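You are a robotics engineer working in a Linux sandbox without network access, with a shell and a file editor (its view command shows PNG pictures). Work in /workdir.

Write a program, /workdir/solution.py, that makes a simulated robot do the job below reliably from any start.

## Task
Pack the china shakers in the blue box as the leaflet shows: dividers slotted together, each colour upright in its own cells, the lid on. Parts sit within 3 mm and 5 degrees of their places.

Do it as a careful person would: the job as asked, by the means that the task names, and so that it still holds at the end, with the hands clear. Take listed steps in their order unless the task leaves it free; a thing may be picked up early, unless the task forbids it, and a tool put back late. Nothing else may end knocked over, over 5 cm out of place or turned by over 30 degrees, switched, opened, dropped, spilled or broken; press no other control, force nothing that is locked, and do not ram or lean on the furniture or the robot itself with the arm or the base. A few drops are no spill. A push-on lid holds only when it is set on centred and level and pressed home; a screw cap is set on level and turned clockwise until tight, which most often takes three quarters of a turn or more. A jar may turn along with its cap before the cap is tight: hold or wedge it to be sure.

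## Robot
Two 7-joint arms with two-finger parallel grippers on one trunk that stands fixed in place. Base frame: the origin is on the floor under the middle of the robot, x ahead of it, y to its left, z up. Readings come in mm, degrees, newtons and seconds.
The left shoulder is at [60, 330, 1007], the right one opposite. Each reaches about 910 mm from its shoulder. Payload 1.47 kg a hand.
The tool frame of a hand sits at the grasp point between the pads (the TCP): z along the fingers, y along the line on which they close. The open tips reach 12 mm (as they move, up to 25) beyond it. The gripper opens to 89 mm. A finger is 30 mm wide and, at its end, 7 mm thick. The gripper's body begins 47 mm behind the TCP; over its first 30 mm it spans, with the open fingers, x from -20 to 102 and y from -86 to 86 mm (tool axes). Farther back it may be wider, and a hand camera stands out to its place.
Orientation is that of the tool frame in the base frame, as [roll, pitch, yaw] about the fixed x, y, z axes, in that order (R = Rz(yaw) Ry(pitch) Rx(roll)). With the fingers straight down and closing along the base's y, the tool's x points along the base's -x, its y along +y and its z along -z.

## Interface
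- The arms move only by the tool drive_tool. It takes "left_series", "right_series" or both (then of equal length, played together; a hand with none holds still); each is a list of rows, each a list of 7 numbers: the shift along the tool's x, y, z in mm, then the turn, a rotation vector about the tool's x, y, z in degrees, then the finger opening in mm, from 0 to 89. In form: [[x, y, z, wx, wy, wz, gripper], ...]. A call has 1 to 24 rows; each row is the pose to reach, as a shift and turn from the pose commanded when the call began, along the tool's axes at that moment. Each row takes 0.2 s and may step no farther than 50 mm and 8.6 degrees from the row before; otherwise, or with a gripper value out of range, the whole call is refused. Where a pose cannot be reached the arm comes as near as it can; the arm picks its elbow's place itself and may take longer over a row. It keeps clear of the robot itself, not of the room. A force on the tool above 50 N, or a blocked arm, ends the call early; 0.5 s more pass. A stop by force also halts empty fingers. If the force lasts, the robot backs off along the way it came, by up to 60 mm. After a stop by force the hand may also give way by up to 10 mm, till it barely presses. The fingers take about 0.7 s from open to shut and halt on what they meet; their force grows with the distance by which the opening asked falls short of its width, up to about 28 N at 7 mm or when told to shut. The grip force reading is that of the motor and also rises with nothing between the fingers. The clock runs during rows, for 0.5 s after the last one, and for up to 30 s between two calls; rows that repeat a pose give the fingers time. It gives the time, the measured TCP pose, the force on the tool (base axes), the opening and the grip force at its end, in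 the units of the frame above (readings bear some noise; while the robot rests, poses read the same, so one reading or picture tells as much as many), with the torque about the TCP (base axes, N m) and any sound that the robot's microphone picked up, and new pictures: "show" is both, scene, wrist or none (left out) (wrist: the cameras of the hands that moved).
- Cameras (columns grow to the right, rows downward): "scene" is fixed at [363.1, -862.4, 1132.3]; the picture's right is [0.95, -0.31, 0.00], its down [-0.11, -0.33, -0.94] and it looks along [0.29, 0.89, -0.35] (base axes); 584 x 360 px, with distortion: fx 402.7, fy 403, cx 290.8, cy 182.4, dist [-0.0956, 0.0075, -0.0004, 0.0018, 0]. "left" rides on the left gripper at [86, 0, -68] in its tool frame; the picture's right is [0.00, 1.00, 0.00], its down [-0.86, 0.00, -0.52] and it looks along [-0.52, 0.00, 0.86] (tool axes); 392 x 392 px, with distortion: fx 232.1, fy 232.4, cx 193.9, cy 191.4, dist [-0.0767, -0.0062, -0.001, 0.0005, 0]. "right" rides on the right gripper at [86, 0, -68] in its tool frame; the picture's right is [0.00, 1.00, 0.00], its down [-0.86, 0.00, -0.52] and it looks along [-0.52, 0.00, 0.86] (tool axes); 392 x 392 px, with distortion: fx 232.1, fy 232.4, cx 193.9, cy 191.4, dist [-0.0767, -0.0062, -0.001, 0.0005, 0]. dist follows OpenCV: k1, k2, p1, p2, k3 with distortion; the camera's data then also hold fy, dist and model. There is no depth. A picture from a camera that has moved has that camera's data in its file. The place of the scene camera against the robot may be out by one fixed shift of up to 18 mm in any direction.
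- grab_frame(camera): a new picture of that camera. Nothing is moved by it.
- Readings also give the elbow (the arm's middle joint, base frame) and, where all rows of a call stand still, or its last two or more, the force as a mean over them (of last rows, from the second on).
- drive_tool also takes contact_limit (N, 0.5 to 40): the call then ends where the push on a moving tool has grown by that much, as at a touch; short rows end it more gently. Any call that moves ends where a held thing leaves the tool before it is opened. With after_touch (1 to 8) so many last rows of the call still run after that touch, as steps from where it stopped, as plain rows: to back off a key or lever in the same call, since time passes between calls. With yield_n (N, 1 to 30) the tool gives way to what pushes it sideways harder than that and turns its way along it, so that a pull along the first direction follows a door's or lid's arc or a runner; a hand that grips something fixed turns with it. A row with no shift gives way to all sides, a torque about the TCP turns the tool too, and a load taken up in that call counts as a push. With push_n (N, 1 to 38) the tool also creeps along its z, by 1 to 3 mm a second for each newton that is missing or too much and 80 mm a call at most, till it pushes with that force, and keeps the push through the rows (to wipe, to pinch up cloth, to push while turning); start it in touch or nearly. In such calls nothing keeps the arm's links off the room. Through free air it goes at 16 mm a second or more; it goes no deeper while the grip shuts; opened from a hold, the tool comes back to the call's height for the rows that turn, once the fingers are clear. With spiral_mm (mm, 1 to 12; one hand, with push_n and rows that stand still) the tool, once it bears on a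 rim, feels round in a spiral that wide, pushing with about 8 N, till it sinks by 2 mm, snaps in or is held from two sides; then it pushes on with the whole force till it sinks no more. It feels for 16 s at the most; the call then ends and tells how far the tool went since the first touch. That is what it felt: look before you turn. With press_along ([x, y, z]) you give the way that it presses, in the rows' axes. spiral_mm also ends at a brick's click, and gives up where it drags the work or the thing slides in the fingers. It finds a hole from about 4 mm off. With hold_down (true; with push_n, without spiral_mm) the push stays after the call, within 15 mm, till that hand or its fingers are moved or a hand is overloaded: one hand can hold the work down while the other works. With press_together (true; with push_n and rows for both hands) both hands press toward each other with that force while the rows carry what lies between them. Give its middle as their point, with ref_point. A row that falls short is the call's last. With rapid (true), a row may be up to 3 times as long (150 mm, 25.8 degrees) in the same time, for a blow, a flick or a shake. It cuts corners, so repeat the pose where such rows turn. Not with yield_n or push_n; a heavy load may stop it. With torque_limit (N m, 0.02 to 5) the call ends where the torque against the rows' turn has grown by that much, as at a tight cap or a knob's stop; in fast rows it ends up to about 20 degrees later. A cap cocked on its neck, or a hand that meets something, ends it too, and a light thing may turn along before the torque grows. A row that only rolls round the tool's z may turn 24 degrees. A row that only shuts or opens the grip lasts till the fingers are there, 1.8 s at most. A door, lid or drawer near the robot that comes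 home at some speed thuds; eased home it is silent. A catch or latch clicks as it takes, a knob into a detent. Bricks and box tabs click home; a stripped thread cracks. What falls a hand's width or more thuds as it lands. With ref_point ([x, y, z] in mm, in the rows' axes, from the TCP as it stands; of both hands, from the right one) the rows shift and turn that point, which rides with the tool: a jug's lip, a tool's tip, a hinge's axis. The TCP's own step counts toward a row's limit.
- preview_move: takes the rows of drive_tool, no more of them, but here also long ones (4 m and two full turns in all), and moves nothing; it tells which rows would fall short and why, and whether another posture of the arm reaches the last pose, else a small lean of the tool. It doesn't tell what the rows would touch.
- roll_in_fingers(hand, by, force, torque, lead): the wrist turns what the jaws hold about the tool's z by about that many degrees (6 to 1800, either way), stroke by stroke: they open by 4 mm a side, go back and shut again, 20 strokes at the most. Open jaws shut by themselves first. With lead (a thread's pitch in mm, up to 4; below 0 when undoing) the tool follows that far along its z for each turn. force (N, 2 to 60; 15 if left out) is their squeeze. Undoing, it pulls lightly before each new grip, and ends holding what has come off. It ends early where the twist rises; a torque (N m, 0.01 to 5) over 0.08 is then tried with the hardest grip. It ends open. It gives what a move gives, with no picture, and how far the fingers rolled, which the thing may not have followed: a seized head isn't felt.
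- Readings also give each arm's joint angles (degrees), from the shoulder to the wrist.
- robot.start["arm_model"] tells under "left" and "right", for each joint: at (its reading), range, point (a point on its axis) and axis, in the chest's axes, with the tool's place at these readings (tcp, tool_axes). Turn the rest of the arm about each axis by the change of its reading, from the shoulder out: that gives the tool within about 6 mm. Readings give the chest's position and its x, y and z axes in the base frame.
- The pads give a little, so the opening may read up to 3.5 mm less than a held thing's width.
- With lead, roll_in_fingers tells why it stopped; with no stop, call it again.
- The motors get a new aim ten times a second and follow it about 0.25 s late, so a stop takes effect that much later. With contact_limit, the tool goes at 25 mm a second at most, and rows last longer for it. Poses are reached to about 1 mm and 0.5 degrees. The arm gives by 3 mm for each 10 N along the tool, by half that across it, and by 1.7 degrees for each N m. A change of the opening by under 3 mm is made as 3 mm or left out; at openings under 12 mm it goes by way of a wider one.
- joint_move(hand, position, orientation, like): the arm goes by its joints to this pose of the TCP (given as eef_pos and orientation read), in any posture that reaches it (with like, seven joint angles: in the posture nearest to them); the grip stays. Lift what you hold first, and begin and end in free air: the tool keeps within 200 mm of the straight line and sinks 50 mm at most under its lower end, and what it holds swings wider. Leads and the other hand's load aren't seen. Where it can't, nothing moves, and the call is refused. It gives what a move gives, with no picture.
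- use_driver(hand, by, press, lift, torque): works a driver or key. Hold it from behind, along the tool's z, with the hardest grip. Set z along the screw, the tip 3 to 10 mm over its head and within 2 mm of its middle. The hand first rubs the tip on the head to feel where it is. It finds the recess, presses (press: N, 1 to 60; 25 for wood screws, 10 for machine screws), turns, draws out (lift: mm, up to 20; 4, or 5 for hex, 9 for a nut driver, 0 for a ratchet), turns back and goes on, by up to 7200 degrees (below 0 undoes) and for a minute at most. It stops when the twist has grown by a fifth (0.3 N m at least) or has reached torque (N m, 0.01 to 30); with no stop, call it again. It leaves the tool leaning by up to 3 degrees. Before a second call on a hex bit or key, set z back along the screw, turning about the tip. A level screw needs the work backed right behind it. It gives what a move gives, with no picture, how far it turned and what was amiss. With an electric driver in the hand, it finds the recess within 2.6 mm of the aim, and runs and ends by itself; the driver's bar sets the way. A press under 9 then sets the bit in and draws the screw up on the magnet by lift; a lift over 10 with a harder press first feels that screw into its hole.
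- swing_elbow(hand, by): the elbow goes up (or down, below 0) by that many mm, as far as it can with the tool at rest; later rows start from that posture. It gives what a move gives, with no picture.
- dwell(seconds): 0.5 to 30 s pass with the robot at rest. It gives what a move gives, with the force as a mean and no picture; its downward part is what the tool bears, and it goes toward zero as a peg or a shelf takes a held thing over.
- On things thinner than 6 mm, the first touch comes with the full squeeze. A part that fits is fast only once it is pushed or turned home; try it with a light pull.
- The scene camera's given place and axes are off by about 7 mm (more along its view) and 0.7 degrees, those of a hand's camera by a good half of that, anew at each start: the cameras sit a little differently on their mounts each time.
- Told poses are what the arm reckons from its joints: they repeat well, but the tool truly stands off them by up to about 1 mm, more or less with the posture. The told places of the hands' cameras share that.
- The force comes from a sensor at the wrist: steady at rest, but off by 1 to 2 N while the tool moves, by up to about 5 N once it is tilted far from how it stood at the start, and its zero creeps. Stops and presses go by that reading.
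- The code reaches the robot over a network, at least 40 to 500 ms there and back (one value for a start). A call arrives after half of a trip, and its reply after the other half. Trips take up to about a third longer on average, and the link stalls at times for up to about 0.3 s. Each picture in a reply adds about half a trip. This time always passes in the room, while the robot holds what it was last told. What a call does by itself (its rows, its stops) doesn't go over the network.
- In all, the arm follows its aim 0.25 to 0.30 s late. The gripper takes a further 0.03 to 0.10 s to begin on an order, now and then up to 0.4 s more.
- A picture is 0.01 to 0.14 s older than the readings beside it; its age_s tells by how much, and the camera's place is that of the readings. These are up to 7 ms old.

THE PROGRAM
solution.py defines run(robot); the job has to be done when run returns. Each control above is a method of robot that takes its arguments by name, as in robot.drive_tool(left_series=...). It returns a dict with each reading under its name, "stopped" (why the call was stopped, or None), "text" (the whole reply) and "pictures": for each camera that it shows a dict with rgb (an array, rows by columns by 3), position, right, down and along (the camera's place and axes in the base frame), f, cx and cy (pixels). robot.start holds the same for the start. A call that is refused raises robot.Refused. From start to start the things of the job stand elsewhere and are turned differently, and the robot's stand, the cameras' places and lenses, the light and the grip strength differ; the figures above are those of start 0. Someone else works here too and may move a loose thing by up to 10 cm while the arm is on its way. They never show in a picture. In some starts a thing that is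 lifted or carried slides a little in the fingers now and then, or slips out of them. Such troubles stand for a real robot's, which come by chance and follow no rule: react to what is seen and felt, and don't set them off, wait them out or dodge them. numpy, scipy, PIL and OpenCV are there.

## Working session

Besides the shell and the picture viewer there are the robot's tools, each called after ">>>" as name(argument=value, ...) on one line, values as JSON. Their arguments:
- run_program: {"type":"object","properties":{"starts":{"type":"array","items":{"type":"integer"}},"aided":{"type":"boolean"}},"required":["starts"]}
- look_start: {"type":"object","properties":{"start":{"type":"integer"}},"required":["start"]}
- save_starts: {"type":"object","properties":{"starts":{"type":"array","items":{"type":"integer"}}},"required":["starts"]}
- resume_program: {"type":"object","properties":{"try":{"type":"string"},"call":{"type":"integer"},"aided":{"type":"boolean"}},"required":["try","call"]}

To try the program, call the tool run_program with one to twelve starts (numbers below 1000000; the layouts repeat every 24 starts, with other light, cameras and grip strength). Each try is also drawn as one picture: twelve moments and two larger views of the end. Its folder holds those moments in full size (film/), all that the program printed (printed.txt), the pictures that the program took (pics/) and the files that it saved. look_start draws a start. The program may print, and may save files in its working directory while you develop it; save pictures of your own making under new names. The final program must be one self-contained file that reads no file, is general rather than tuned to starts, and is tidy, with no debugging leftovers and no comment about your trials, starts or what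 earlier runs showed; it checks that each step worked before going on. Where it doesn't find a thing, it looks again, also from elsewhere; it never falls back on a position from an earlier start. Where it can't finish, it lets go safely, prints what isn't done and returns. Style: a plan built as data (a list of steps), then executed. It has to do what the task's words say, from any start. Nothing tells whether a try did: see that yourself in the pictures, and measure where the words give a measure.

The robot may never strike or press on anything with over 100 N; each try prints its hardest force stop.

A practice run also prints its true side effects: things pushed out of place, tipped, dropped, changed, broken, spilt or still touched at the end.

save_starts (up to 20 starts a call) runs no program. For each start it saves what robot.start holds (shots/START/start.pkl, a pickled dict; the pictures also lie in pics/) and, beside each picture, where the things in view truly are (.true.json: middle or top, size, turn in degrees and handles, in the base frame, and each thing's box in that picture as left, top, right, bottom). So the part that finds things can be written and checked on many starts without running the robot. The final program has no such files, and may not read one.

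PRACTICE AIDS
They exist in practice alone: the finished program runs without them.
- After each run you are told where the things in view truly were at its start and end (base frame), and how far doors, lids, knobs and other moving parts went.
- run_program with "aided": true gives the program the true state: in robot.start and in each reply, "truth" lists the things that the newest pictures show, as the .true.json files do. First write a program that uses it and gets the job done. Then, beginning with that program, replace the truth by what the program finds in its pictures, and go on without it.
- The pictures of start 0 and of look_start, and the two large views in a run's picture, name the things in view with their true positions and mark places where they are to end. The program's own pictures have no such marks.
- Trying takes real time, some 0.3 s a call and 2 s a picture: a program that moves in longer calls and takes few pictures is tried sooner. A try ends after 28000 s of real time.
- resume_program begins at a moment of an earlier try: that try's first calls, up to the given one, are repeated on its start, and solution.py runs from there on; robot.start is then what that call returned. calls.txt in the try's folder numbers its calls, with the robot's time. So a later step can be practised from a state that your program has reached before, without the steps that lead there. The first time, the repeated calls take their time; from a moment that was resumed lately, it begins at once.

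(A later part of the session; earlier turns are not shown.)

```bash
cd /workdir; cat dev/p4_table.py dev/p5_fit.py dev/p6_shapes.py
```

```text
# --------------------------------------------------------------------------
# The table
# --------------------------------------------------------------------------

class Region:
    """The convex hull of points on the floor plan."""

    def __init__(self, points):
        self.sides = ConvexHull(points[:, :2]).equations

    def depth(self, points):
        """How far inside the points lie."""
        return -(points[..., :2] @ self.sides[:, :2].T + self.sides[:, 2]).max(-1)


class Table:
    """What the pictures so far tell of the table top, at the spots of GRID."""

    def __init__(self, hands, spots):
        self.shoulders = np.array([hand.shoulder for hand in hands])
        self.cells = np.zeros(GRID.shape[:2], bool)
        self.span(spots)
        self.renew()

    def span(self, points):
        """Note the table's extent, and the room in which the hands may move: over it and towards the robot."""
        self.top, self.room = Region(points), Region(np.vstack([points, self.shoulders * (0, 1.5, 0)]))

    def renew(self):
        """Forget what was seen on the table, but not where the table is."""
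        self.seen, self.bare = np.zeros(self.cells.shape), np.zeros(self.cells.shape)
        self.sights = [np.zeros(GRID.shape)]

    def add(self, view):
        seen = view.shows(GRID) & (norm(GRID - view.eye, axis=2) < 750)
        self.seen += seen
        self.bare += seen * view.tone_at('table', GRID) * bool(view.hand.balance.votes)
        self.sights.append(unit(view.eye - GRID) * (seen & (norm(GRID - view.eye, axis=2) < 500))[..., None])
        patches, _ = ndimage.label(ndimage.binary_opening(self.bare > 0.45 * self.seen))
        sizes = np.bincount(patches.ravel())
        self.extend((patches > 0) & (sizes[patches] > 60))

    def bears(self, thing):
        self.extend((thing.distance(GRID.reshape(-1, 3) + 2 * UP) < 0).reshape(self.cells.shape))

    def extend(self, cells):
        self.cells = self.cells | cells
        if self.cells.any():
            self.span(GRID[self.cells])

    def wanted(self):
        """Places in reach that are not known to be empty, how much each is wanted, and from where it was seen."""
        inside = self.top.depth(GRID)
        near = norm(GRID[..., None, :2] - self.shoulders[:, :2], axis=-1).min(-1) < 880
        sights = np.array(self.sights)
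        count = sights.any(-1).sum(0)
        empty = self.bare > 0.7 * self.seen
        need = np.where(inside > 15, np.where(empty, 0.4 * (count < 2), 0.75 ** count * (count < 6)),
                        (inside > -100) * (self.seen == 0))
        chosen = (need > 0) & near
        chosen[::2], chosen[:, ::2] = False, False
        return GRID[chosen], need[chosen], sights[:, chosen]


def gain(hand, pose, field, places, need, sights):
    """How much new a picture from this pose would tell of these places."""
    camera = pose @ MOUNT
    rays = camera[:3, 3] - places
    shown = sample(field, hand.lens.project(apply(inv(camera), places + 20 * UP))) * (norm(rays, axis=1) < 480)
    novelty = np.degrees(np.arccos((sights * unit(rays)).sum(-1).max(0).clip(-1, 1))).clip(0, 35) / 35
    return (shown * need * novelty).sum()


def lookouts(hand, table):
    """Poses high over the table, clear of whatever stands around it."""
    side = np.sign(hand.shoulder[1])
    poses = [hand.over(side * heading, distance, 290, spin, lean) for heading in range(-36, 61, 12)
             for distance in (420, 500, 580, 660) for spin in (-100, 0, 100) for lean in (5, 20, 35)]
    return [pose for pose in poses if hand.slack(pose) > 10 and table.room.depth(pose[:3, 3]) > 220
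            and side * pose[1, 3] > -100]


# --------------------------------------------------------------------------
# Fitting shapes to pictures
# --------------------------------------------------------------------------

# For each kind of edge: the tone on its inner side, whether that side is as a rule the lighter (1) or the darker (-1)
# one, and how much the edge counts where it is not.
EDGES = {'rim': ('pale', 1, 0.1), 'crest': ('wood', 1, 0.1), 'card': ('wood', -1, 0.1), 'top': ('wood', 0, 0),
         'finger': ('black', -1, 0.1), 'black': ('black', -1, 0.6),
         **{tone: (tone, 0, 0) for tone in ('navy', 'tab', 'red', 'yellow', 'blue', 'green', 'white')}}

# A shaker's glaze mirrors its surroundings for about so many mm inside its outline.
GLAZE = 4.0

# A black shaker only looks dark from so many pixels inside its outline on.
SHEEN = 1.2

# What its gold band has more and less of than the glaze: red, green and blue.
GOLD = np.array([1.0, 0.4, -1.4])

Trace = namedtuple('Trace', 'thing view points normals places scores')


class Thing:
    def __init__(self, name, pose, shape=None):
        self.name, self.shape, self.pose = name, shape or SHAPES[name], pose
        self.packed = None

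    @property
    def middle(self):
        return apply(self.pose, self.shape.middle)

    @property
    def tilt(self):
        return angle_between(self.pose[:3, 2], UP)

    def at(self, pose):
        return Thing(self.name, pose, self.shape)

    def skin(self, spacing=8):
        return apply(self.pose, self.shape.skin(spacing))

    def distance(self, points):
        return self.shape.distance(apply(inv(self.pose), points))

    def hides(self, points, eye):
        rays = unit(points - eye)
        hidden = norm(np.cross(rays, self.middle - eye), axis=1) < self.shape.radius
        if hidden.any():
            back = inv(self.pose)
            hidden[hidden] = self.shape.hides(apply(back, points[hidden]), apply(back, eye))
        return hidden

    def nudge(self, twist):
        self.pose = shift(*twist[:3]) @ about(self.middle, turn(*twist[3:])) @ self.pose


def visible(points, view, others):
    seen = view.shows(points)
    for other in others:
        if seen.any():
            seen[seen] = ~other.hides(points[seen], view.eye)
    return seen


def trace(thing, view, others, reach):
    """The three likeliest edges across each point of the thing's outline, within `reach` pixels."""
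    outline = thing.shape.outline(apply(inv(thing.pose), view.eye))
    seen = np.ones(len(outline.points), bool)
    if others is not None:
        seen = visible(apply(thing.pose, outline.points), view, [other for other in others if other is not thing])
    if seen.sum() < 6:
        return None
    points, tangents, inward, kinds = (part[seen] for part in outline)
    pixels, along, into = (view.project(apply(thing.pose, points + step)) for step in (0, tangents / 2, inward / 2))
    along = unit(along - pixels)
    normals = along[:, ::-1] * (1, -1)
    normals *= np.where((normals * (into - pixels)).sum(1, keepdims=True) < 0, -1, 1)
    offsets = np.arange(-reach - 3, reach + 3.1, 0.5)
    grid = (pixels[:, None, None] + normals[:, None, None] * offsets[:, None, None]
            + along[:, None, None] * np.array([[-1], [0], [1]]))
    strips = sample(view.rgb, grid).mean(2)
    slopes = ndimage.gaussian_filter1d(strips, 1.3, axis=1, order=1)
    contrast, lighter = norm(slopes, axis=2), slopes.sum(2)
    ridges = -ndimage.gaussian_filter1d(strips[kinds == 'band'] @ GOLD, 1.8, axis=1, order=2)
    contrast[kinds == 'band'] = 3 * np.maximum(ridges, 0)
    scores = contrast / (contrast + 4)
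    scale = view.hand.lens.focal[0] / norm(thing.middle - view.eye)
    for kind in set(kinds) & set(EDGES):
        tone, sign, unlike = EDGES[kind]
        rows = kinds == kind
        depths = -2.5, -1.5, 1, 2, max(GLAZE * scale * (kind in SHAKERS), 2)
        shares = [view.tone(tone, grid[rows, :, 1] + depth * normals[rows, None]) for depth in depths]
        inner, outer = np.max(shares[2:], 0), np.min(shares[:2], 0)
        scores[rows] *= 0.15 + 0.85 * inner
        scores[rows] *= np.where(sign * lighter[rows] > 0, 1, unlike) if sign else 1 - 0.6 * outer
    scores *= (contrast > np.roll(contrast, 1, 1)) & (contrast >= np.roll(contrast, -1, 1)) & (np.abs(offsets) <= reach)
    best = np.argsort(-scores, axis=1)[:, :3]
    before, peak, after = (np.take_along_axis(np.roll(contrast, k, 1), best, 1) for k in (1, 0, -1))
    sheen = SHEEN * (kinds == 'black')[:, None] * (np.take_along_axis(lighter, best, 1) < 0)
    between = np.clip((after - before) / np.maximum(2 * peak - before - after, 1e-6), -1, 1) / 4
    exact = offsets[best] + between - sheen
    return Trace(thing, view, points, normals, (normals * pixels).sum(1, keepdims=True) + exact,
                 np.take_along_axis(scores, best, 1))


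def misses(found, spread):
    """For each point of a trace, the way in pixels to its edge, and that edge's weight."""
    pixels = found.view.project(apply(found.thing.pose, found.points))
    ways = found.places - (found.normals * pixels).sum(1, keepdims=True)
    weights = found.scores / (1 + (ways / spread) ** 2) ** 2
    best = weights.argmax(1)[:, None]
    return np.take_along_axis(ways, best, 1)[:, 0], np.take_along_axis(weights, best, 1)[:, 0]


def levers(found):
    """How each point's place across its edge changes with the thing's pose and with the camera's."""
    pose, camera = found.thing.pose, found.view.pose
    points = apply(inv(camera) @ pose, found.points)
    moved = found.view.hand.lens.project(points + 0.1 * np.vstack([np.zeros(3), np.eye(3)])[:, None])
    slope = ((moved[1:] - moved[0]) * found.normals).sum(-1).T / 0.1
    own = slope @ camera[:3, :3].T
    return (np.hstack([own, np.radians(np.cross(apply(pose, found.points) - found.thing.middle, own))]),
            -np.hstack([slope, np.radians(np.cross(points, slope)), own * (found.thing.name != 'fingers')]))


def finger_marks(gap):
    """Edges of the wide open or shut fingers: they tell where the camera sits on its hand."""
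    x, y, z = np.eye(3)
    lines = [((15, 2, 22.75), (15, 5.5, 22.75), -z), ((15, 6.07, 8), (15, 6.07, 21), -y),
             ((15, 7.5, 5.25), (15, 11.3, 5.25), -z), ((15, 11.77, -12), (15, 11.77, 4), -y)]
    if gap > 45:
        lines = [((-10, 0.16, 11), (10, 0.16, 11), y), ((15, 2.5, 10.65), (15, 6.5, 10.65), -z),
                 ((15, 7.56, -3), (15, 7.56, 10), -y), ((-15, 0.27, -25), (-15, 0.27, 5), y)]
    out = y * gap / 2 * (gap > 45)
    return Blocks([((0, 0, 50), (1, 1, 51))],
                  [((start + out) * mirror, (end + out) * mirror, inward * mirror, x, 0 * x, 'finger')
                   for start, end, inward in lines for mirror in ((1, 1, 1), (1, -1, 1))], 1.0)


def doubt(shifts, turns, axes=np.eye(3), pivot=(0, 0, 0)):
    """The stiffness of a pose that may be out by about so many mm along, and degrees about, axes through the pivot."""
    lever = np.eye(6)
    lever[:3, 3:] = np.radians(np.cross(np.eye(3), pivot)).T
    blocks = [axes @ np.diag(np.array(sizes, float) ** -2) @ axes.T for sizes in (shifts, turns)]
    return lever.T @ block_diag(*blocks) @ lever


ON_TABLE = doubt((20, 20, 0.5), (0.01, 0.01, 10))
LEVEL = doubt((10, 10, 5), (0.01, 0.01, 5))
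LOOSE = doubt((20, 20, 10), (10, 10, 10))
LYING = doubt((10, 10, 0.2), (10, 10, 10))
AT_REST = doubt((5, 5, 0.7), (0.5, 0.5, 3))
MEASURED = doubt((1, 1, 0.7), (0.3, 0.3, 0.5))
CAMERA = block_diag(doubt((4, 4, 4), (0.5, 0.5, 0.5)), np.eye(3) / 1.5 ** 2)


def fit(freedom, views, others=(), reaches=(6, 3, 2), hands=()):
    """Move things, each as its doubt allows, and the cameras of `hands`, till outlines lie on edges."""
    movers = {**freedom, **{hand: CAMERA for hand in hands}}
    stiffness = block_diag(*movers.values())
    ends = np.cumsum([len(block) for block in movers.values()])
    slots = {mover: np.arange(end - len(movers[mover]), end) for mover, end in zip(movers, ends)}
    moved = np.zeros(len(stiffness))
    for hand in hands:
        moved[slots[hand]] = np.r_[hand.fix[:3, 3], turn_of(hand.fix), hand.offset]
    for reach in reaches:
        traces = [trace(thing, view, others, reach) for thing in freedom for view in views]
        traces += [trace(Thing('fingers', view.tool, finger_marks(view.gap)), view, None, reach)
                   for view in views if view.hand in hands and not 1 < view.gap < 88]
        traces = [found for found in traces if found]
        for spread in (reach, 0.7 * reach, 0.5 * reach, 0.5 * reach):
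            normal, pull = stiffness.copy(), -stiffness @ moved
            for found in traces:
                ways, weights = misses(found, spread)
                weights = weights * min(1.0, np.sqrt(40 / len(ways)))
                parts = [(slots[mover], lever) for mover, lever in zip((found.thing, found.view.hand), levers(found))
                         if mover in slots]
                index, lever = (np.hstack(part) for part in zip(*parts))
                normal[np.ix_(index, index)] += lever.T @ (lever * weights[:, None])
                pull[index] += lever.T @ (ways * weights)
            step = np.linalg.solve(normal, pull)
            moved += step
            for mover in movers:
                mover.nudge(step[slots[mover]])


def filling(thing, views, others=()):
    """The share of a shaker's side that shows its colour."""
    core = thing.middle + 0.7 * (thing.skin(10) - thing.middle)
    rest = [other for other in others if other is not thing]
    tones = np.concatenate([view.tone_at(thing.name, core[visible(core, view, rest)]) for view in views])
    return tones.mean() if len(tones) else 0.0


def support(thing, views, others=()):
    """The share of the thing's outline that lies on fitting edges, and the number of points that tell so."""
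    traces = [trace(thing, view, others, 2) for view in views]
    weights = np.concatenate([misses(found, 1.8)[1] for found in traces if found] or [[]])
    return (np.minimum(weights / 0.4, 1).mean() if len(weights) else 0.0), len(weights)


def locate(thing, freedom, views, others, reaches=(4, 3, 2)):
    """Fit a thing from where it is thought to be and from all round there, and take the best fit."""
    others = [other for other in others if other is not thing]
    offsets = [(0, 0)] + [polar(angle, 4) for angle in range(0, 360, 60)]
    guesses = [thing.at(shift(*offset) @ thing.pose) for offset in offsets]
    for guess in guesses:
        fit({guess: freedom}, views, others, reaches)
    merits = [support(guess, views, others)[0] - 0.008 * norm(guess.middle - thing.middle) for guess in guesses]
    thing.pose = guesses[np.argmax(merits)].pose


# --------------------------------------------------------------------------
# The parts: each has its origin under its middle, x along its length and z up
# --------------------------------------------------------------------------

FLOOR, RIM, LEDGE, BOARD, PITCH = 4.0, 46.0, 26.0, 8.0, 49.0
LID_TOP, TAB_TOP = 46.7, 66.2


def slab(x, y, bottom, top):
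    return (-x, -y, bottom), (x, y, top)


def walls(x, y, thickness, bottom, top):
    return [((-x, -y, bottom), (thickness - x, y, top)), ((x - thickness, -y, bottom), (x, y, top)),
            ((-x, -y, bottom), (x, thickness - y, top)), ((-x, y - thickness, bottom), (x, y, top))]


def box_shape():
    edges = face_edges(*slab(101.05, 77.05, 0, RIM), 2, 1, 'rim', silhouette=False)
    edges += face_edges(*slab(97.85, 73.85, 0, RIM), 2, 1, 'rim', silhouette=False, hole=True)
    edges += block_edges(*slab(104.7, 80.7, 0, LEDGE), 'navy')
    return Blocks(walls(101, 77, 3, 0, RIM) + walls(104.7, 80.7, 6, 0, LEDGE) + [slab(101, 77, 0, FLOOR)], edges)


def divider_shape(length, top_slots=()):
    """A strip of card; its crest is broken by the slots, and bevelled at them and at the ends."""
    x, y, z = np.eye(3)
    half = length / 2
    cuts = [(-half, 3)] + [(slot + side * 1.9, 2) for slot in top_slots for side in (-1, 1)] + [(half, 3)]
    blocks, edges = [slab(half, 1.5, 3, 37), slab(half - 3, 1.5, 0, 37)], []

    def across(point):
        return point - y, point + y

    for (start, first), (end, last) in zip(cuts[::2], cuts[1::2]):
        blocks.append(((start + first, -1.5, 36), (end - last, 1.5, 40)))
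        for side in (-y, y):
            ends = [1.5 * side + 40 * z + x * along for along in (start + 3, end - 3)]
            edges += [(*ends, -side, z, side, 'top'), (*ends, -side, z, -side, 'crest')]
        for along, bevel, out in ((start, first, -x), (end, last, x)):
            corner, slope, kind = along * x + 40 * z, unit(z + out), 'top' if abs(along) == half else 'crest'
            upper, lower = across(corner - bevel * out), across(corner - bevel * z)
            edges += [(*upper, -out, z, slope, kind), (*upper, -out, out - z, 0 * x, 'crest'),
                      (*lower, z - out, slope, out, kind), (*lower, z - out, out, out - z, 'crest')]
    for out in (-x, x):
        edges.append((*across(half * out + 3 * z), z - out, out + 0.1 * z, 0 * x, 'top'))
    for side in (-y, y):
        edges.append((1.5 * side - x * (half - 3), 1.5 * side + x * (half - 3), z, side, -z, 'card'))
        for end in (-x, x):
            ends = [1.5 * side + half * end + z * height for height in (3, 37)]
            edges += [(*ends, -end, side, end, 'card'), (*ends, -side, end, side, 'card')]
    return Blocks(blocks, edges, 3.0)


def lid_shape():
    tab = slab(6.3, 21.2, LID_TOP, TAB_TOP)
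    edges = block_edges(*slab(105, 81, 0, LID_TOP), 'navy') + block_edges(*tab, 'tab')
    edges += face_edges(*slab(92.85, 68.85, 0, LID_TOP), 2, 1, 'navy', silhouette=False, hole=True)
    return Blocks(walls(105, 81, 12, LID_TOP - 2, LID_TOP) + walls(105, 81, 3, 0, LID_TOP) + [tab], edges,
                  clear=[slab(105, 81, 0, LID_TOP)])


LEAFLET = Blocks([((-212, 0, -150), (212, 306, 0))], face_edges((-212, 0, 0), (212, 306, 0), 2, 1, 'white', False), 8.0)
PLANK = Blocks([slab(133.3, 129.4, 0, BOARD)], block_edges(*slab(133.3, 129.4, 0, BOARD), 'top'), 8.0)
BOX = box_shape()
LID = lid_shape()
CREASES = {'red': [33.5], 'yellow': [26.5], 'green': [25]}
DIVIDERS = {'long divider': divider_shape(194, (-PITCH, 0, PITCH)), 'short divider': divider_shape(146)}
SHAKERS = {name: Turned(name, profile, 53.0, CREASES.get(name, ())) for name, profile in {
    'red': [(0, 18.3), (33.5, 18.7), (42, 11.5), (53, 11.9), (58.5, 11.5), (62, 9)],
    'yellow': [(0, 15.3), (8, 18.6), (26.5, 18.7), (44, 12.7), (53, 13.7), (59, 12.8), (62, 10.4)],
    'blue': [(0, 18.7), (5.3, 18.9), (7.2, 14.8), (48, 11.6), (53, 11.8), (58.3, 11.5), (62, 9)],
    'green': [(0, 12), (12, 18.2), (25, 17.8), (43, 10.2), (53, 11), (58.5, 10.5), (62, 8)],
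    'white': [(0, 18.5), (5.2, 19), (7.2, 15.1), (53, 14.8), (58.5, 14.2), (62, 12)],
    'black': [(0, 16.2), (19, 19.4), (43.5, 15.2), (53, 15.7), (58.5, 15.2), (62, 12.4)]}.items()}
SHAPES = {'leaflet': LEAFLET, 'board': PLANK, 'box': BOX, 'lid': LID, **DIVIDERS, **SHAKERS}
```

```bash
cd /workdir; cat dev/p7_find.py dev/p8_bench.py
```

```text
# --------------------------------------------------------------------------
# Finding things
# --------------------------------------------------------------------------

LAYERS = np.arange(0, 105, 8)


class Plan:
    """Pictures laid onto level planes: what lies in a plane falls on the same spot in all of them."""

    def __init__(self, views, low, high, step=2.5):
        self.views, self.step = views, step
        self.xy = np.dstack(np.meshgrid(*[np.arange(a, b, step) for a, b in zip(low, high)], indexing='ij'))

    def points(self, height):
        return np.dstack([self.xy, np.full(self.xy.shape[:2], TABLE + height)])

    def mean(self, height, values):
        """The mean over the views, the near ones counting most, of what `values` reads at their pixels."""
        points, total, count = self.points(height), 0, 0.05
        for view in self.views:
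            pixels = view.project(points)
            weights = sample(view.open, pixels) / (1 + (norm(points - view.eye, axis=2) / 400) ** 4)
            total, count = total + weights * values(view, pixels), count + weights
        return (total / count).astype(np.float32)

    def tone(self, name, height):
        return self.mean(height, lambda view, pixels: view.tone(name, pixels))

    def volumes(self, names):
        """For each of the tones, its plans at all the heights of LAYERS."""
        return np.stack([self.mean(height, lambda view, pixels: [view.tone(name, pixels) for name in names])
                         for height in LAYERS], -1)

    def matches(self, pattern, count, spacing, yaws=range(0, 180, 3)):
        """The best places and yaws for a pattern of bands."""
        size = int(max(norm(np.add(band.outer, (0, abs(band.offset)))) for band in pattern) / self.step) + 1
        x, y = np.mgrid[-size:size + 1, -size:size + 1] * self.step
        best, best_yaws = np.full(self.xy.shape[:2], -np.inf), np.zeros(self.xy.shape[:2])
        for yaw in yaws:
            cos, sin = polar(yaw)
            score = 0
            for band in pattern:
                along, across = np.abs(cos * x + sin * y), np.abs(cos * y - sin * x - band.offset)
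                outer, inner = ((np.minimum(a - along, b - across) / self.step + 0.5).clip(0, 1)
                                for a, b in (band.outer, band.inner))
                kernel = (band.weight * (outer - inner) / (outer - inner).sum()).astype(np.float32)
                score += cv2.filter2D(band.plan, -1, kernel, borderType=cv2.BORDER_CONSTANT)
            best_yaws[score > best] = yaw
            best = np.maximum(best, score)
        spots = peaks(best, count, spacing / self.step)
        return [shift(*self.xy[spot], TABLE) @ turn(z=best_yaws[spot]) for spot in spots]


# The area between two rectangles, given by their half sizes, and how much a plan's values count there.
Band = namedtuple('Band', 'plan weight outer inner offset', defaults=((-9, -9), 0))


def peaks(scores, count, spacing):
    """Indices of the highest local maxima."""
    tops = np.argwhere((scores == ndimage.maximum_filter(scores, 2 * int(spacing) + 1)) & (scores > 0.05))
    return [tuple(top) for top in tops[np.argsort(-scores[tuple(tops.T)])[:count]]]


def box_guesses(plan):
    cream, navy = plan.tone('cream', RIM), plan.tone('navy', LEDGE / 2)
    pattern = [Band(cream, 1, (101, 77), (91, 67)), Band(cream, -1, (115, 91), (104, 80)),
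               Band(navy, 1, (108, 84), (101, 77))]
    return [Thing('box', pose) for pose in plan.matches(pattern, 3, 40)]


def lid_guesses(plan):
    navy, tab = plan.tone('navy', BOARD + 44), plan.tone('tab', BOARD + 58)
    pattern = [Band(navy, 1, (105, 81), (93, 69)), Band(navy, -0.5, (120, 96), (108, 84)),
               Band(navy, -0.5, (90, 66), (78, 54)), Band(tab, 0.5, (6, 21))]
    return [Thing('lid', raised(pose, BOARD - 2)) for pose in plan.matches(pattern, 3, 40)]


def leaflet_guesses(plan):
    low, high = plan.tone('table', 0), plan.tone('pale', 100)
    pattern = [Band(plan.tone('pale', 0) - low, 1, (212, 12), offset=12), Band(low, 1, (212, 12), offset=-12),
               Band(low, 0.5, (240, 8), (212, 8), 0), Band(high, 1, (212, 20), offset=58)]
    return [Thing('leaflet', raised(pose, 2) @ turn(x=60)) for pose in plan.matches(pattern, 3, 40, range(0, 360, 3))]


def board_guesses(plan):
    wood, table = plan.tone('wood', BOARD), plan.tone('table', BOARD)
    half = PLANK.high[0, :2]
    pattern = [Band(wood - table, 1, half, half - 20), Band(table - wood, 1, half + 20, half)]
    return [Thing('board', pose) for pose in plan.matches(pattern, 4, 60)]


def divider_guesses(plan, name):
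    """Dividers that stand on a board: the light crest lies between darker strips."""
    half = SHAPES[name].high[0, 0]
    light = plan.mean(BOARD + 40, lambda view, pixels: sample(view.shades[..., 0], pixels))
    card = plan.tone('card', BOARD + 24)
    pattern = [Band(light, 1, (half, 1.5)), Band(light, -1, (half, 6), (half, 2.5)),
               Band(card, 0.5, (half, 2), (half - 20, 2)), Band(card, -0.5, (half + 20, 2), (half + 3, 2))]
    return [Thing(name, raised(pose, BOARD)) for pose in plan.matches(pattern, 24, 6, np.arange(0, 180, 1.5))]


@functools.lru_cache(None)
def resting_poses(name):
    """Ways in which a shaker may stand, lean or lie, with its middle over the origin and its lowest point at 0."""
    shape = SHAPES[name]
    poses = [turn(z=heading) @ turn(y=tilt) @ shift(*-shape.middle)
             for tilt, count in ((0, 1), (20, 6), (58, 12), (95, 18)) for heading in np.arange(count) * 360 / count]
    return np.array([raised(pose, -apply(pose, shape.skin(8))[:, 2].min()) for pose in poses])


def shaker_guesses(plan, name, volume):
    """Spots that have the shaker's colour from all sides, each with the poses that fill it best."""
    shape = SHAPES[name]
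    cell = np.array([plan.step, plan.step, LAYERS[1]])
    near, wide = (ndimage.gaussian_filter(volume, np.array(size) / cell) for size in ((8, 8, 8), (25, 25, 8)))
    skin = shape.skin(15)
    inner, outer = (shape.middle + (skin - shape.middle) * scale for scale in ((0.7, 0.7, 0.85), (1.4, 1.4, 1.2)))
    offsets = np.array(list(itertools.product(range(-12, 13, 4), range(-12, 13, 4), (0, BOARD, RIM - 2))))
    poses, guesses = resting_poses(name), []

    def share(points, spot):
        places = (points @ poses[:, :3, :3].transpose(0, 2, 1) + poses[:, None, :3, 3])[:, None] + offsets[:, None]
        return ndimage.map_coordinates(volume, np.moveaxis(places / cell + (*spot, 0), -1, 0), order=1).mean(2)

    for spot in peaks((near - 0.7 * wide)[..., 2:-2].max(2), 6, 22 / plan.step):
        scores = share(inner, spot) - 0.7 * share(outer, spot)
        order = np.argsort(-scores.max(1))
        reverse = next((k for k in order if poses[k, :3, 2] @ poses[order[0], :3, 2] < -0.5), 0)
        for k in {0, reverse, *order[:2]}:
            if scores[k].max() > max(0.3, 0.7 * scores.max()):
                place = np.r_[plan.xy[spot], TABLE] + offsets[scores[k].argmax()]
                guesses.append(Thing(name, shift(*place) @ poses[k]))
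    return guesses


# --------------------------------------------------------------------------
# The bench: what is where, and how the hands get about
# --------------------------------------------------------------------------

COUNTS = {'box': 1, 'leaflet': 1, 'board': 2, 'lid': 1, 'short divider': 3, 'long divider': 2,
          **dict.fromkeys(SHAKERS, 2)}
CRUISE = TABLE + 90


class Bench:
    def __init__(self, robot):
        spots = bare_spots(robot.start['pictures']['scene'])
        self.hands = [Hand(robot, side, Balance(spots)) for side in ('left', 'right')]
        self.views = [View(hand, robot.start['pictures'][hand.side]) for hand in self.hands]
        self.table = Table(self.hands, spots)
        for view in self.views:
            self.table.add(view)
        self.things, self.clips, self.mishaps = [], [], []
        self.active = None
        self.workers = []

    def all(self, *names):
        return [thing for thing in self.things if thing.name in names]

    def loose(self, *names):
        return [thing for thing in self.all(*names) if not thing.packed]

    @property
    def box(self):
        return self.all('box')[0]

    @property
    def standing(self):
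        """Everything that is not in a hand."""
        return [thing for thing in self.things if all(thing is not hand.load for hand in self.hands)]

    def in_box(self, thing):
        return (np.abs(apply(inv(self.box.pose), thing.middle)[:2]) < (98, 74)).all()

    def board_depth(self, points):
        """How far inside a board's edge the points lie, as seen from above."""
        depths = [(PLANK.high[0] - np.abs(apply(inv(board.pose), points)))[..., :2].min(-1)
                  for board in self.all('board')]
        return np.max(depths + [np.full(points.shape[:-1], -np.inf)], axis=0)

    def unsteady(self, shaker):
        return shaker.tilt > 7 or abs(self.board_depth(shaker.middle)) < 8

    def contents(self):
        return [thing for thing in self.standing if thing.name in (*DIVIDERS, *SHAKERS, 'lid') and self.in_box(thing)]

    def place_box(self, pose):
        """Note a new place of the box, and so of all that is in it."""
        motion = pose @ inv(self.box.pose)
        for thing in self.contents() + [self.box]:
            thing.pose = motion @ thing.pose

    def clearance(self, points, skip=(), most=25.0):
        """The least distance of the points from the table and the things on it."""
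        least = min(most, points[:, 2].min() - TABLE, self.table.room.depth(points).min() + 20)
        for thing in self.standing + self.clips:
            near = points[points[:, 2] < thing.middle[2] + thing.shape.radius + least]
            near = near[norm(near - thing.middle, axis=1) < thing.shape.radius + least]
            if len(near) and thing not in skip:
                least = min(least, thing.distance(near).min())
        return least

    # Getting about

    def bulk(self, hand, pose):
        points = hand.skin(pose, max(hand.gap, hand.order))
        return np.vstack([points, hand.load.at(pose @ hand.grip).skin(12)]) if hand.load else points

    def aloft(self, hand, pose):
        """The pose, raised till the hand and its load are above all the parts."""
        for _ in range(2):
            pose = hand.eased(raised(pose, max(0, CRUISE - self.bulk(hand, pose)[:, 2].min())))
        return pose

    def exposure(self, point):
        """How near the table's edge a point is: china that fell there might roll off."""
        return np.maximum(200 - self.table.top.depth(point), 0)

    def inland(self, hand):
        """The pose farthest from the table's edge to which the load can be carried without lifting it higher."""
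        start = hand.pose
        best, least_slack = (self.exposure(start[:3, 3]) - 15, start), min(hand.slack(start), 10)
        for heading in range(0, 360, 15):
            for length in range(10, 200, 10):
                pose = shift(*polar(heading, length)) @ start
                if (hand.strain(pose) == np.inf or hand.slack(pose) < least_slack
                        or self.clearance(self.bulk(hand, pose), most=8) < 5):
                    break
                best = min(best, (self.exposure(pose[:3, 3]) + length / 8, pose), key=lambda option: option[0])
        return best[1]

    def travel(self, hand, goal):
        """Go up, across, and gently down to a pose."""
        self.use(hand)
        start, end = self.aloft(hand, hand.pose), self.aloft(hand, goal)
        needed = min(self.clearance(self.bulk(hand, pose), most=12) for pose in (start, end)) - 1
        for back, rise in itertools.product((0, 60, 120), (0, 30, 80)):
            vias = [hand.eased(shift(*-polar(hand.heading(pose), back), rise) @ pose) for pose in (start, end)]
            goals = [start, *vias, end]
            across = [pose for a, b in zip(goals, goals[1:]) for pose in hand.way(a, b)]
            if all(self.clearance(self.bulk(hand, pose)) > needed for pose in across):
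                goals = [pose for pose, before in zip(goals, [hand.pose] + goals) if max(apart(pose, before)) > 0.5]
                hand.move(*goals or [end], step=24 if hand.load else 48)
                hand.raise_elbow()
                if max(apart(goal, end)) > 0.5:
                    hand.move(goal, step=5, contact_limit=6)
                return
        raise Trouble(f'the {hand.side} hand has no free way')

    def use(self, hand):
        """Only one arm works at a time."""
        if self.active not in (None, hand):
            self.park(self.active)
        self.active = hand

    def park(self, hand):
        self.travel(hand, hand.rest)
        self.active = None

    # Looking

    def look_at(self, hand, point, spins, distance):
        """Pictures of a point from several sides, as far as there is room for them."""
        views = []
        for spin in sorted(spins, key=lambda spin: -spin * hand.spin(hand.pose)):
            pose = self.aloft(hand, hand.aimed(point, spin, distance))
            if hand.strain(pose) < np.inf and self.clearance(self.bulk(hand, pose)) > 15:
                self.travel(hand, pose)
                views.append(hand.look())
        return views

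    def nearest_hand(self, point):
        return min(self.workers, key=lambda hand: norm(point - hand.shoulder))

    def survey(self, least_gain):
        """Look over the table till a further picture would tell little."""
        for _ in range(24):
            wanted, options = self.table.wanted(), []
            for hand in self.hands:
                field = hand.open_field()
                options += [(gain(hand, pose, field, *wanted), hand, pose) for pose in lookouts(hand, self.table)]
            options = [option for option in options if option[0] > least_gain]
            if not options:
                break
            _, hand, pose = max(options, key=lambda option: option[0] * (1 if option[1] is self.active else 0.6))
            hand.order = 0.0
            self.travel(hand, pose)
            self.views.append(hand.look())
            self.table.add(self.views[-1])

    def plan_view(self, step):
        cells = GRID[self.table.top.depth(GRID) > -55]
        cells = cells[norm(cells[:, None] - self.table.shoulders, axis=2).min(1) < 1000]
        return Plan(self.views, cells.min(0)[:2], cells.max(0)[:2], step)

    def views_of(self, thing, count=8):
        views = [view for view in self.views if view.shows(thing.skin(15)).mean() > 0.3]
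        return sorted(views, key=lambda view: norm(view.eye - thing.middle))[:count]

    def overlaps(self, thing):
        core = thing.middle + 0.8 * (thing.skin(10) - thing.middle)
        return any((other.distance(core) < 1).mean() > 0.3 for other in self.standing)

    def rests(self, shaker):
        """Whether it is borne by something, and not sunk into anything."""
        return abs(self.clearance(shaker.skin(5))) < 5 and self.table.top.depth(shaker.middle) > -20

    def settle(self, shaker, views):
        """Pictures tell distances poorly: bring a fallen shaker along the line of sight onto the table."""
        points = shaker.skin(5)
        height = (points[:, 2] - BOARD * (self.board_depth(points) > 3)).min() - TABLE
        if views and shaker.tilt > 7 and abs(height) < 12 and not self.in_box(shaker):
            sight = np.mean([unit(view.eye - shaker.middle) for view in views], axis=0)
            shaker.pose = shift(*-height * sight / sight[2]) @ shaker.pose
            fit({shaker: LYING}, views, self.standing, (3, 2))

    def missing(self, name):
        return COUNTS[name] - len(self.all(name))

    def confirm(self, guesses, freedom, reaches, least):
        """Fit each guess, and keep the best of those whose outline is really there."""
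        found = []
        for thing in guesses:
            views = self.views_of(thing)
            if views and not self.overlaps(thing):
                fit({thing: freedom}, views, self.standing, reaches)
                if thing.name in SHAKERS:
                    self.settle(thing, views)
                share, count = support(thing, views, self.standing)
                share *= count / (count + 20)
                if thing.name in SHAKERS:
                    share *= min(1.0, filling(thing, views, self.standing) / 0.7) * self.rests(thing)
                found.append(((share - least) * thing.shape.radius, thing))
        for merit, thing in sorted(found, key=lambda pair: -pair[0]):
            if merit > 0 and self.missing(thing.name) and not self.overlaps(thing):
                self.things.append(thing)

    def calibrate(self):
        """Look at the box from three sides with each hand, and find from that how the cameras sit."""
        close = []
        for hand in sorted(self.hands, key=lambda hand: hand is not self.active):
            hand.order = 0.0
            close += self.look_at(hand, self.box.middle, (-100, 0, 100), 270)
        self.views += close
        views = [view for view in self.views
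                 if view.gap > 88 or norm(view.eye - self.box.middle) < 450 or view in close]
        self.box.pose = raised(self.box.pose, TABLE - self.box.pose[2, 3])
        fit({self.box: doubt((20, 20, 0.01), (0.1, 0.1, 10))}, views, (), (12, 8, 5, 3, 2), self.hands)
        LOG('calib', np.array([10 * support(self.box, [view])[0] for view in close]), *[np.r_[h.offset, h.fix[:3, 3], turn_of(h.fix)] for h in self.hands])
        if any(share < 0.45 and count > 40 for share, count in (support(self.box, [view]) for view in close)):
            raise Trouble('the pictures of the box do not agree')
        self.workers = [hand for hand in self.hands if sum(view.hand is hand for view in close) > 1]
        if not self.workers:
            raise Trouble('the box is out of reach')

    def find_closed_box(self, box):
        """With the lid on it, the box shows little more than its foot."""
        self.confirm([Thing('lid', raised(box.pose, height)) for height in (LEDGE, RIM)], LOOSE, (10, 6, 3, 2), 0.55)
        if self.all('lid'):
            self.things.append(box.at(box.pose))

    def find_large_things(self):
        plan = self.plan_view(4.0)
        self.confirm(box_guesses(plan), ON_TABLE, (10, 6, 3, 2), 0.25)
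        self.confirm(leaflet_guesses(plan), LOOSE, (10, 6, 3, 2), 0.45)
        self.confirm(board_guesses(plan), ON_TABLE, (8, 4, 2), 0.3)
        self.confirm(lid_guesses(plan), LOOSE, (10, 6, 3, 2), 0.45)
        for board in self.all('board'):
            self.table.bears(board)

    def find_parts(self, steps):
        seats = [Thing(step.part, self.box.pose @ step.place) for step in steps]
        self.confirm([seat for seat in seats if seat.name in DIVIDERS], LOOSE, (4, 3, 2), 0.55)
        plan = self.plan_view(2.0)
        guesses = [guess for name in DIVIDERS if self.missing(name) for guess in divider_guesses(plan, name)]
        self.confirm(guesses, LEVEL, (3, 2), 0.5)
        plan = self.plan_view(4.0)
        points = np.stack([plan.points(height) for height in LAYERS], 2)
        free = np.dstack([self.table.top.depth(plan.xy) > -55] * len(LAYERS))
        for thing in self.standing:
            near = norm(points - thing.middle, axis=-1) < thing.shape.radius + 5
            free[near] &= thing.distance(points[near]) > (0 if thing.name == 'board' else 4)
        guesses = [guess for name, volume in zip(SHAKERS, plan.volumes(SHAKERS)) if self.missing(name)
                   for guess in shaker_guesses(plan, name, volume * free)]
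        self.confirm(guesses + [seat for seat in seats if seat.name in SHAKERS], LOOSE, (6, 4, 3, 2), 0.5)
        for thing in self.standing:
            if thing.name in SHAKERS and not thing.packed:
                self.refine(thing, self.views_of(thing))

    def refine(self, thing, views):
        """Fit a loose part anew; a shaker that nearly stands upright does so exactly."""
        fit({thing: LOOSE}, views, self.standing, (3, 2))
        if thing.name in SHAKERS:
            self.settle(thing, views)
            axis = UP if thing.tilt < 7 else thing.pose[:3, 2]
            axes = turn(z=bearing(axis)) @ turn(y=angle_between(UP, axis))
            thing.pose = shift(*thing.middle) @ axes @ shift(*-thing.shape.middle)
            if thing.tilt < 7:
                fit({thing: LEVEL}, views, self.standing, (2,))

    def face_box(self, before):
        """The box looks the same from both sides: its front is where it was, or else towards the robot."""
        back = self.box.pose[:3, 3] if before is None else before[:3, 1]
        self.box.pose = self.box.pose @ turn(z=180 * (self.box.pose[:2, 1] @ back[:2] < 0))

    def take_stock(self, begun):
        """Find everything anew, also in the places of the steps begun; look from more places for what is missing."""
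        if self.things:
            self.views = []
            self.table.renew()
        old_box = self.box if self.all('box') else None
        kept = [thing for thing in self.things if thing.packed]
        for least_gain in (22, 9, 3):
            self.survey(least_gain)
            self.things = []
            if any(step.part == 'lid' for step in begun):
                self.find_closed_box(old_box)
            self.find_large_things()
            if not self.all('box'):
                continue
            if not self.workers:
                self.calibrate()
                self.things = []
                self.find_large_things()
            self.face_box(old_box and old_box.pose)
            for thing in kept:
                thing.pose = self.box.pose @ inv(old_box.pose) @ thing.pose
            self.things += kept
            old_box = self.box
            self.find_parts(begun)
            LOG('stock', least_gain, len(self.views), {name: self.missing(name) for name in COUNTS if self.missing(name)}, self.hands[0].reply['t'])
            if not any(map(self.missing, COUNTS)):
                break
        if not self.all('box'):
            self.things = kept + [old_box] * bool(old_box)
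            raise Trouble('the box is not to be seen')
        self.clips = self.clips or [Thing('clips', thing.pose, Blocks([slab(thing.shape.high[0, 0], 5, 0, 14)]))
                                    for thing in self.all(*DIVIDERS)]

    def find_box(self, hand):
        """Find the box near where it was."""
        before = self.box.pose
        for spins in ((hand.spin(hand.pose),), (-70, 70)):
            views = self.look_at(hand, self.box.middle, spins, 330)
            guesses = box_guesses(Plan(views, before[:2, 3] - 260, before[:2, 3] + 260, 4.0)) if views else []
            for box in guesses:
                loads = [hand.load] * bool(hand.load)
                fit({box: ON_TABLE}, views, loads, (10, 6, 3, 2))
                share, count = support(box, views[-1:], loads)
                LOG('find_box', xyyaw(box.pose), share, count)
                if share > 0.5 and count > 60:
                    self.place_box(box.pose @ turn(z=180 * (box.pose[:3, 1] @ before[:3, 1] < 0)))
                    return
        raise Trouble('the box is no longer where it was')

    def measure_box(self, views):
        """Correct the box's place by close pictures; tells whether it is still there."""
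        box = self.box.at(self.box.pose)
        others = [box] + [thing for thing in self.things if thing is not self.box]
        fit({box: doubt((5, 5, 1), (0.15, 0.15, 3))}, views, others, (8, 5, 3, 2))
        share, count = support(box, views, others)
        LOG('measure_box', xyyaw(box.pose) - xyyaw(self.box.pose), round(share, 2), count, TRUTH(box), view=views[-1])
        if share < 0.5 or count < 30:
            return False
        self.place_box(box.pose)
        return True
```

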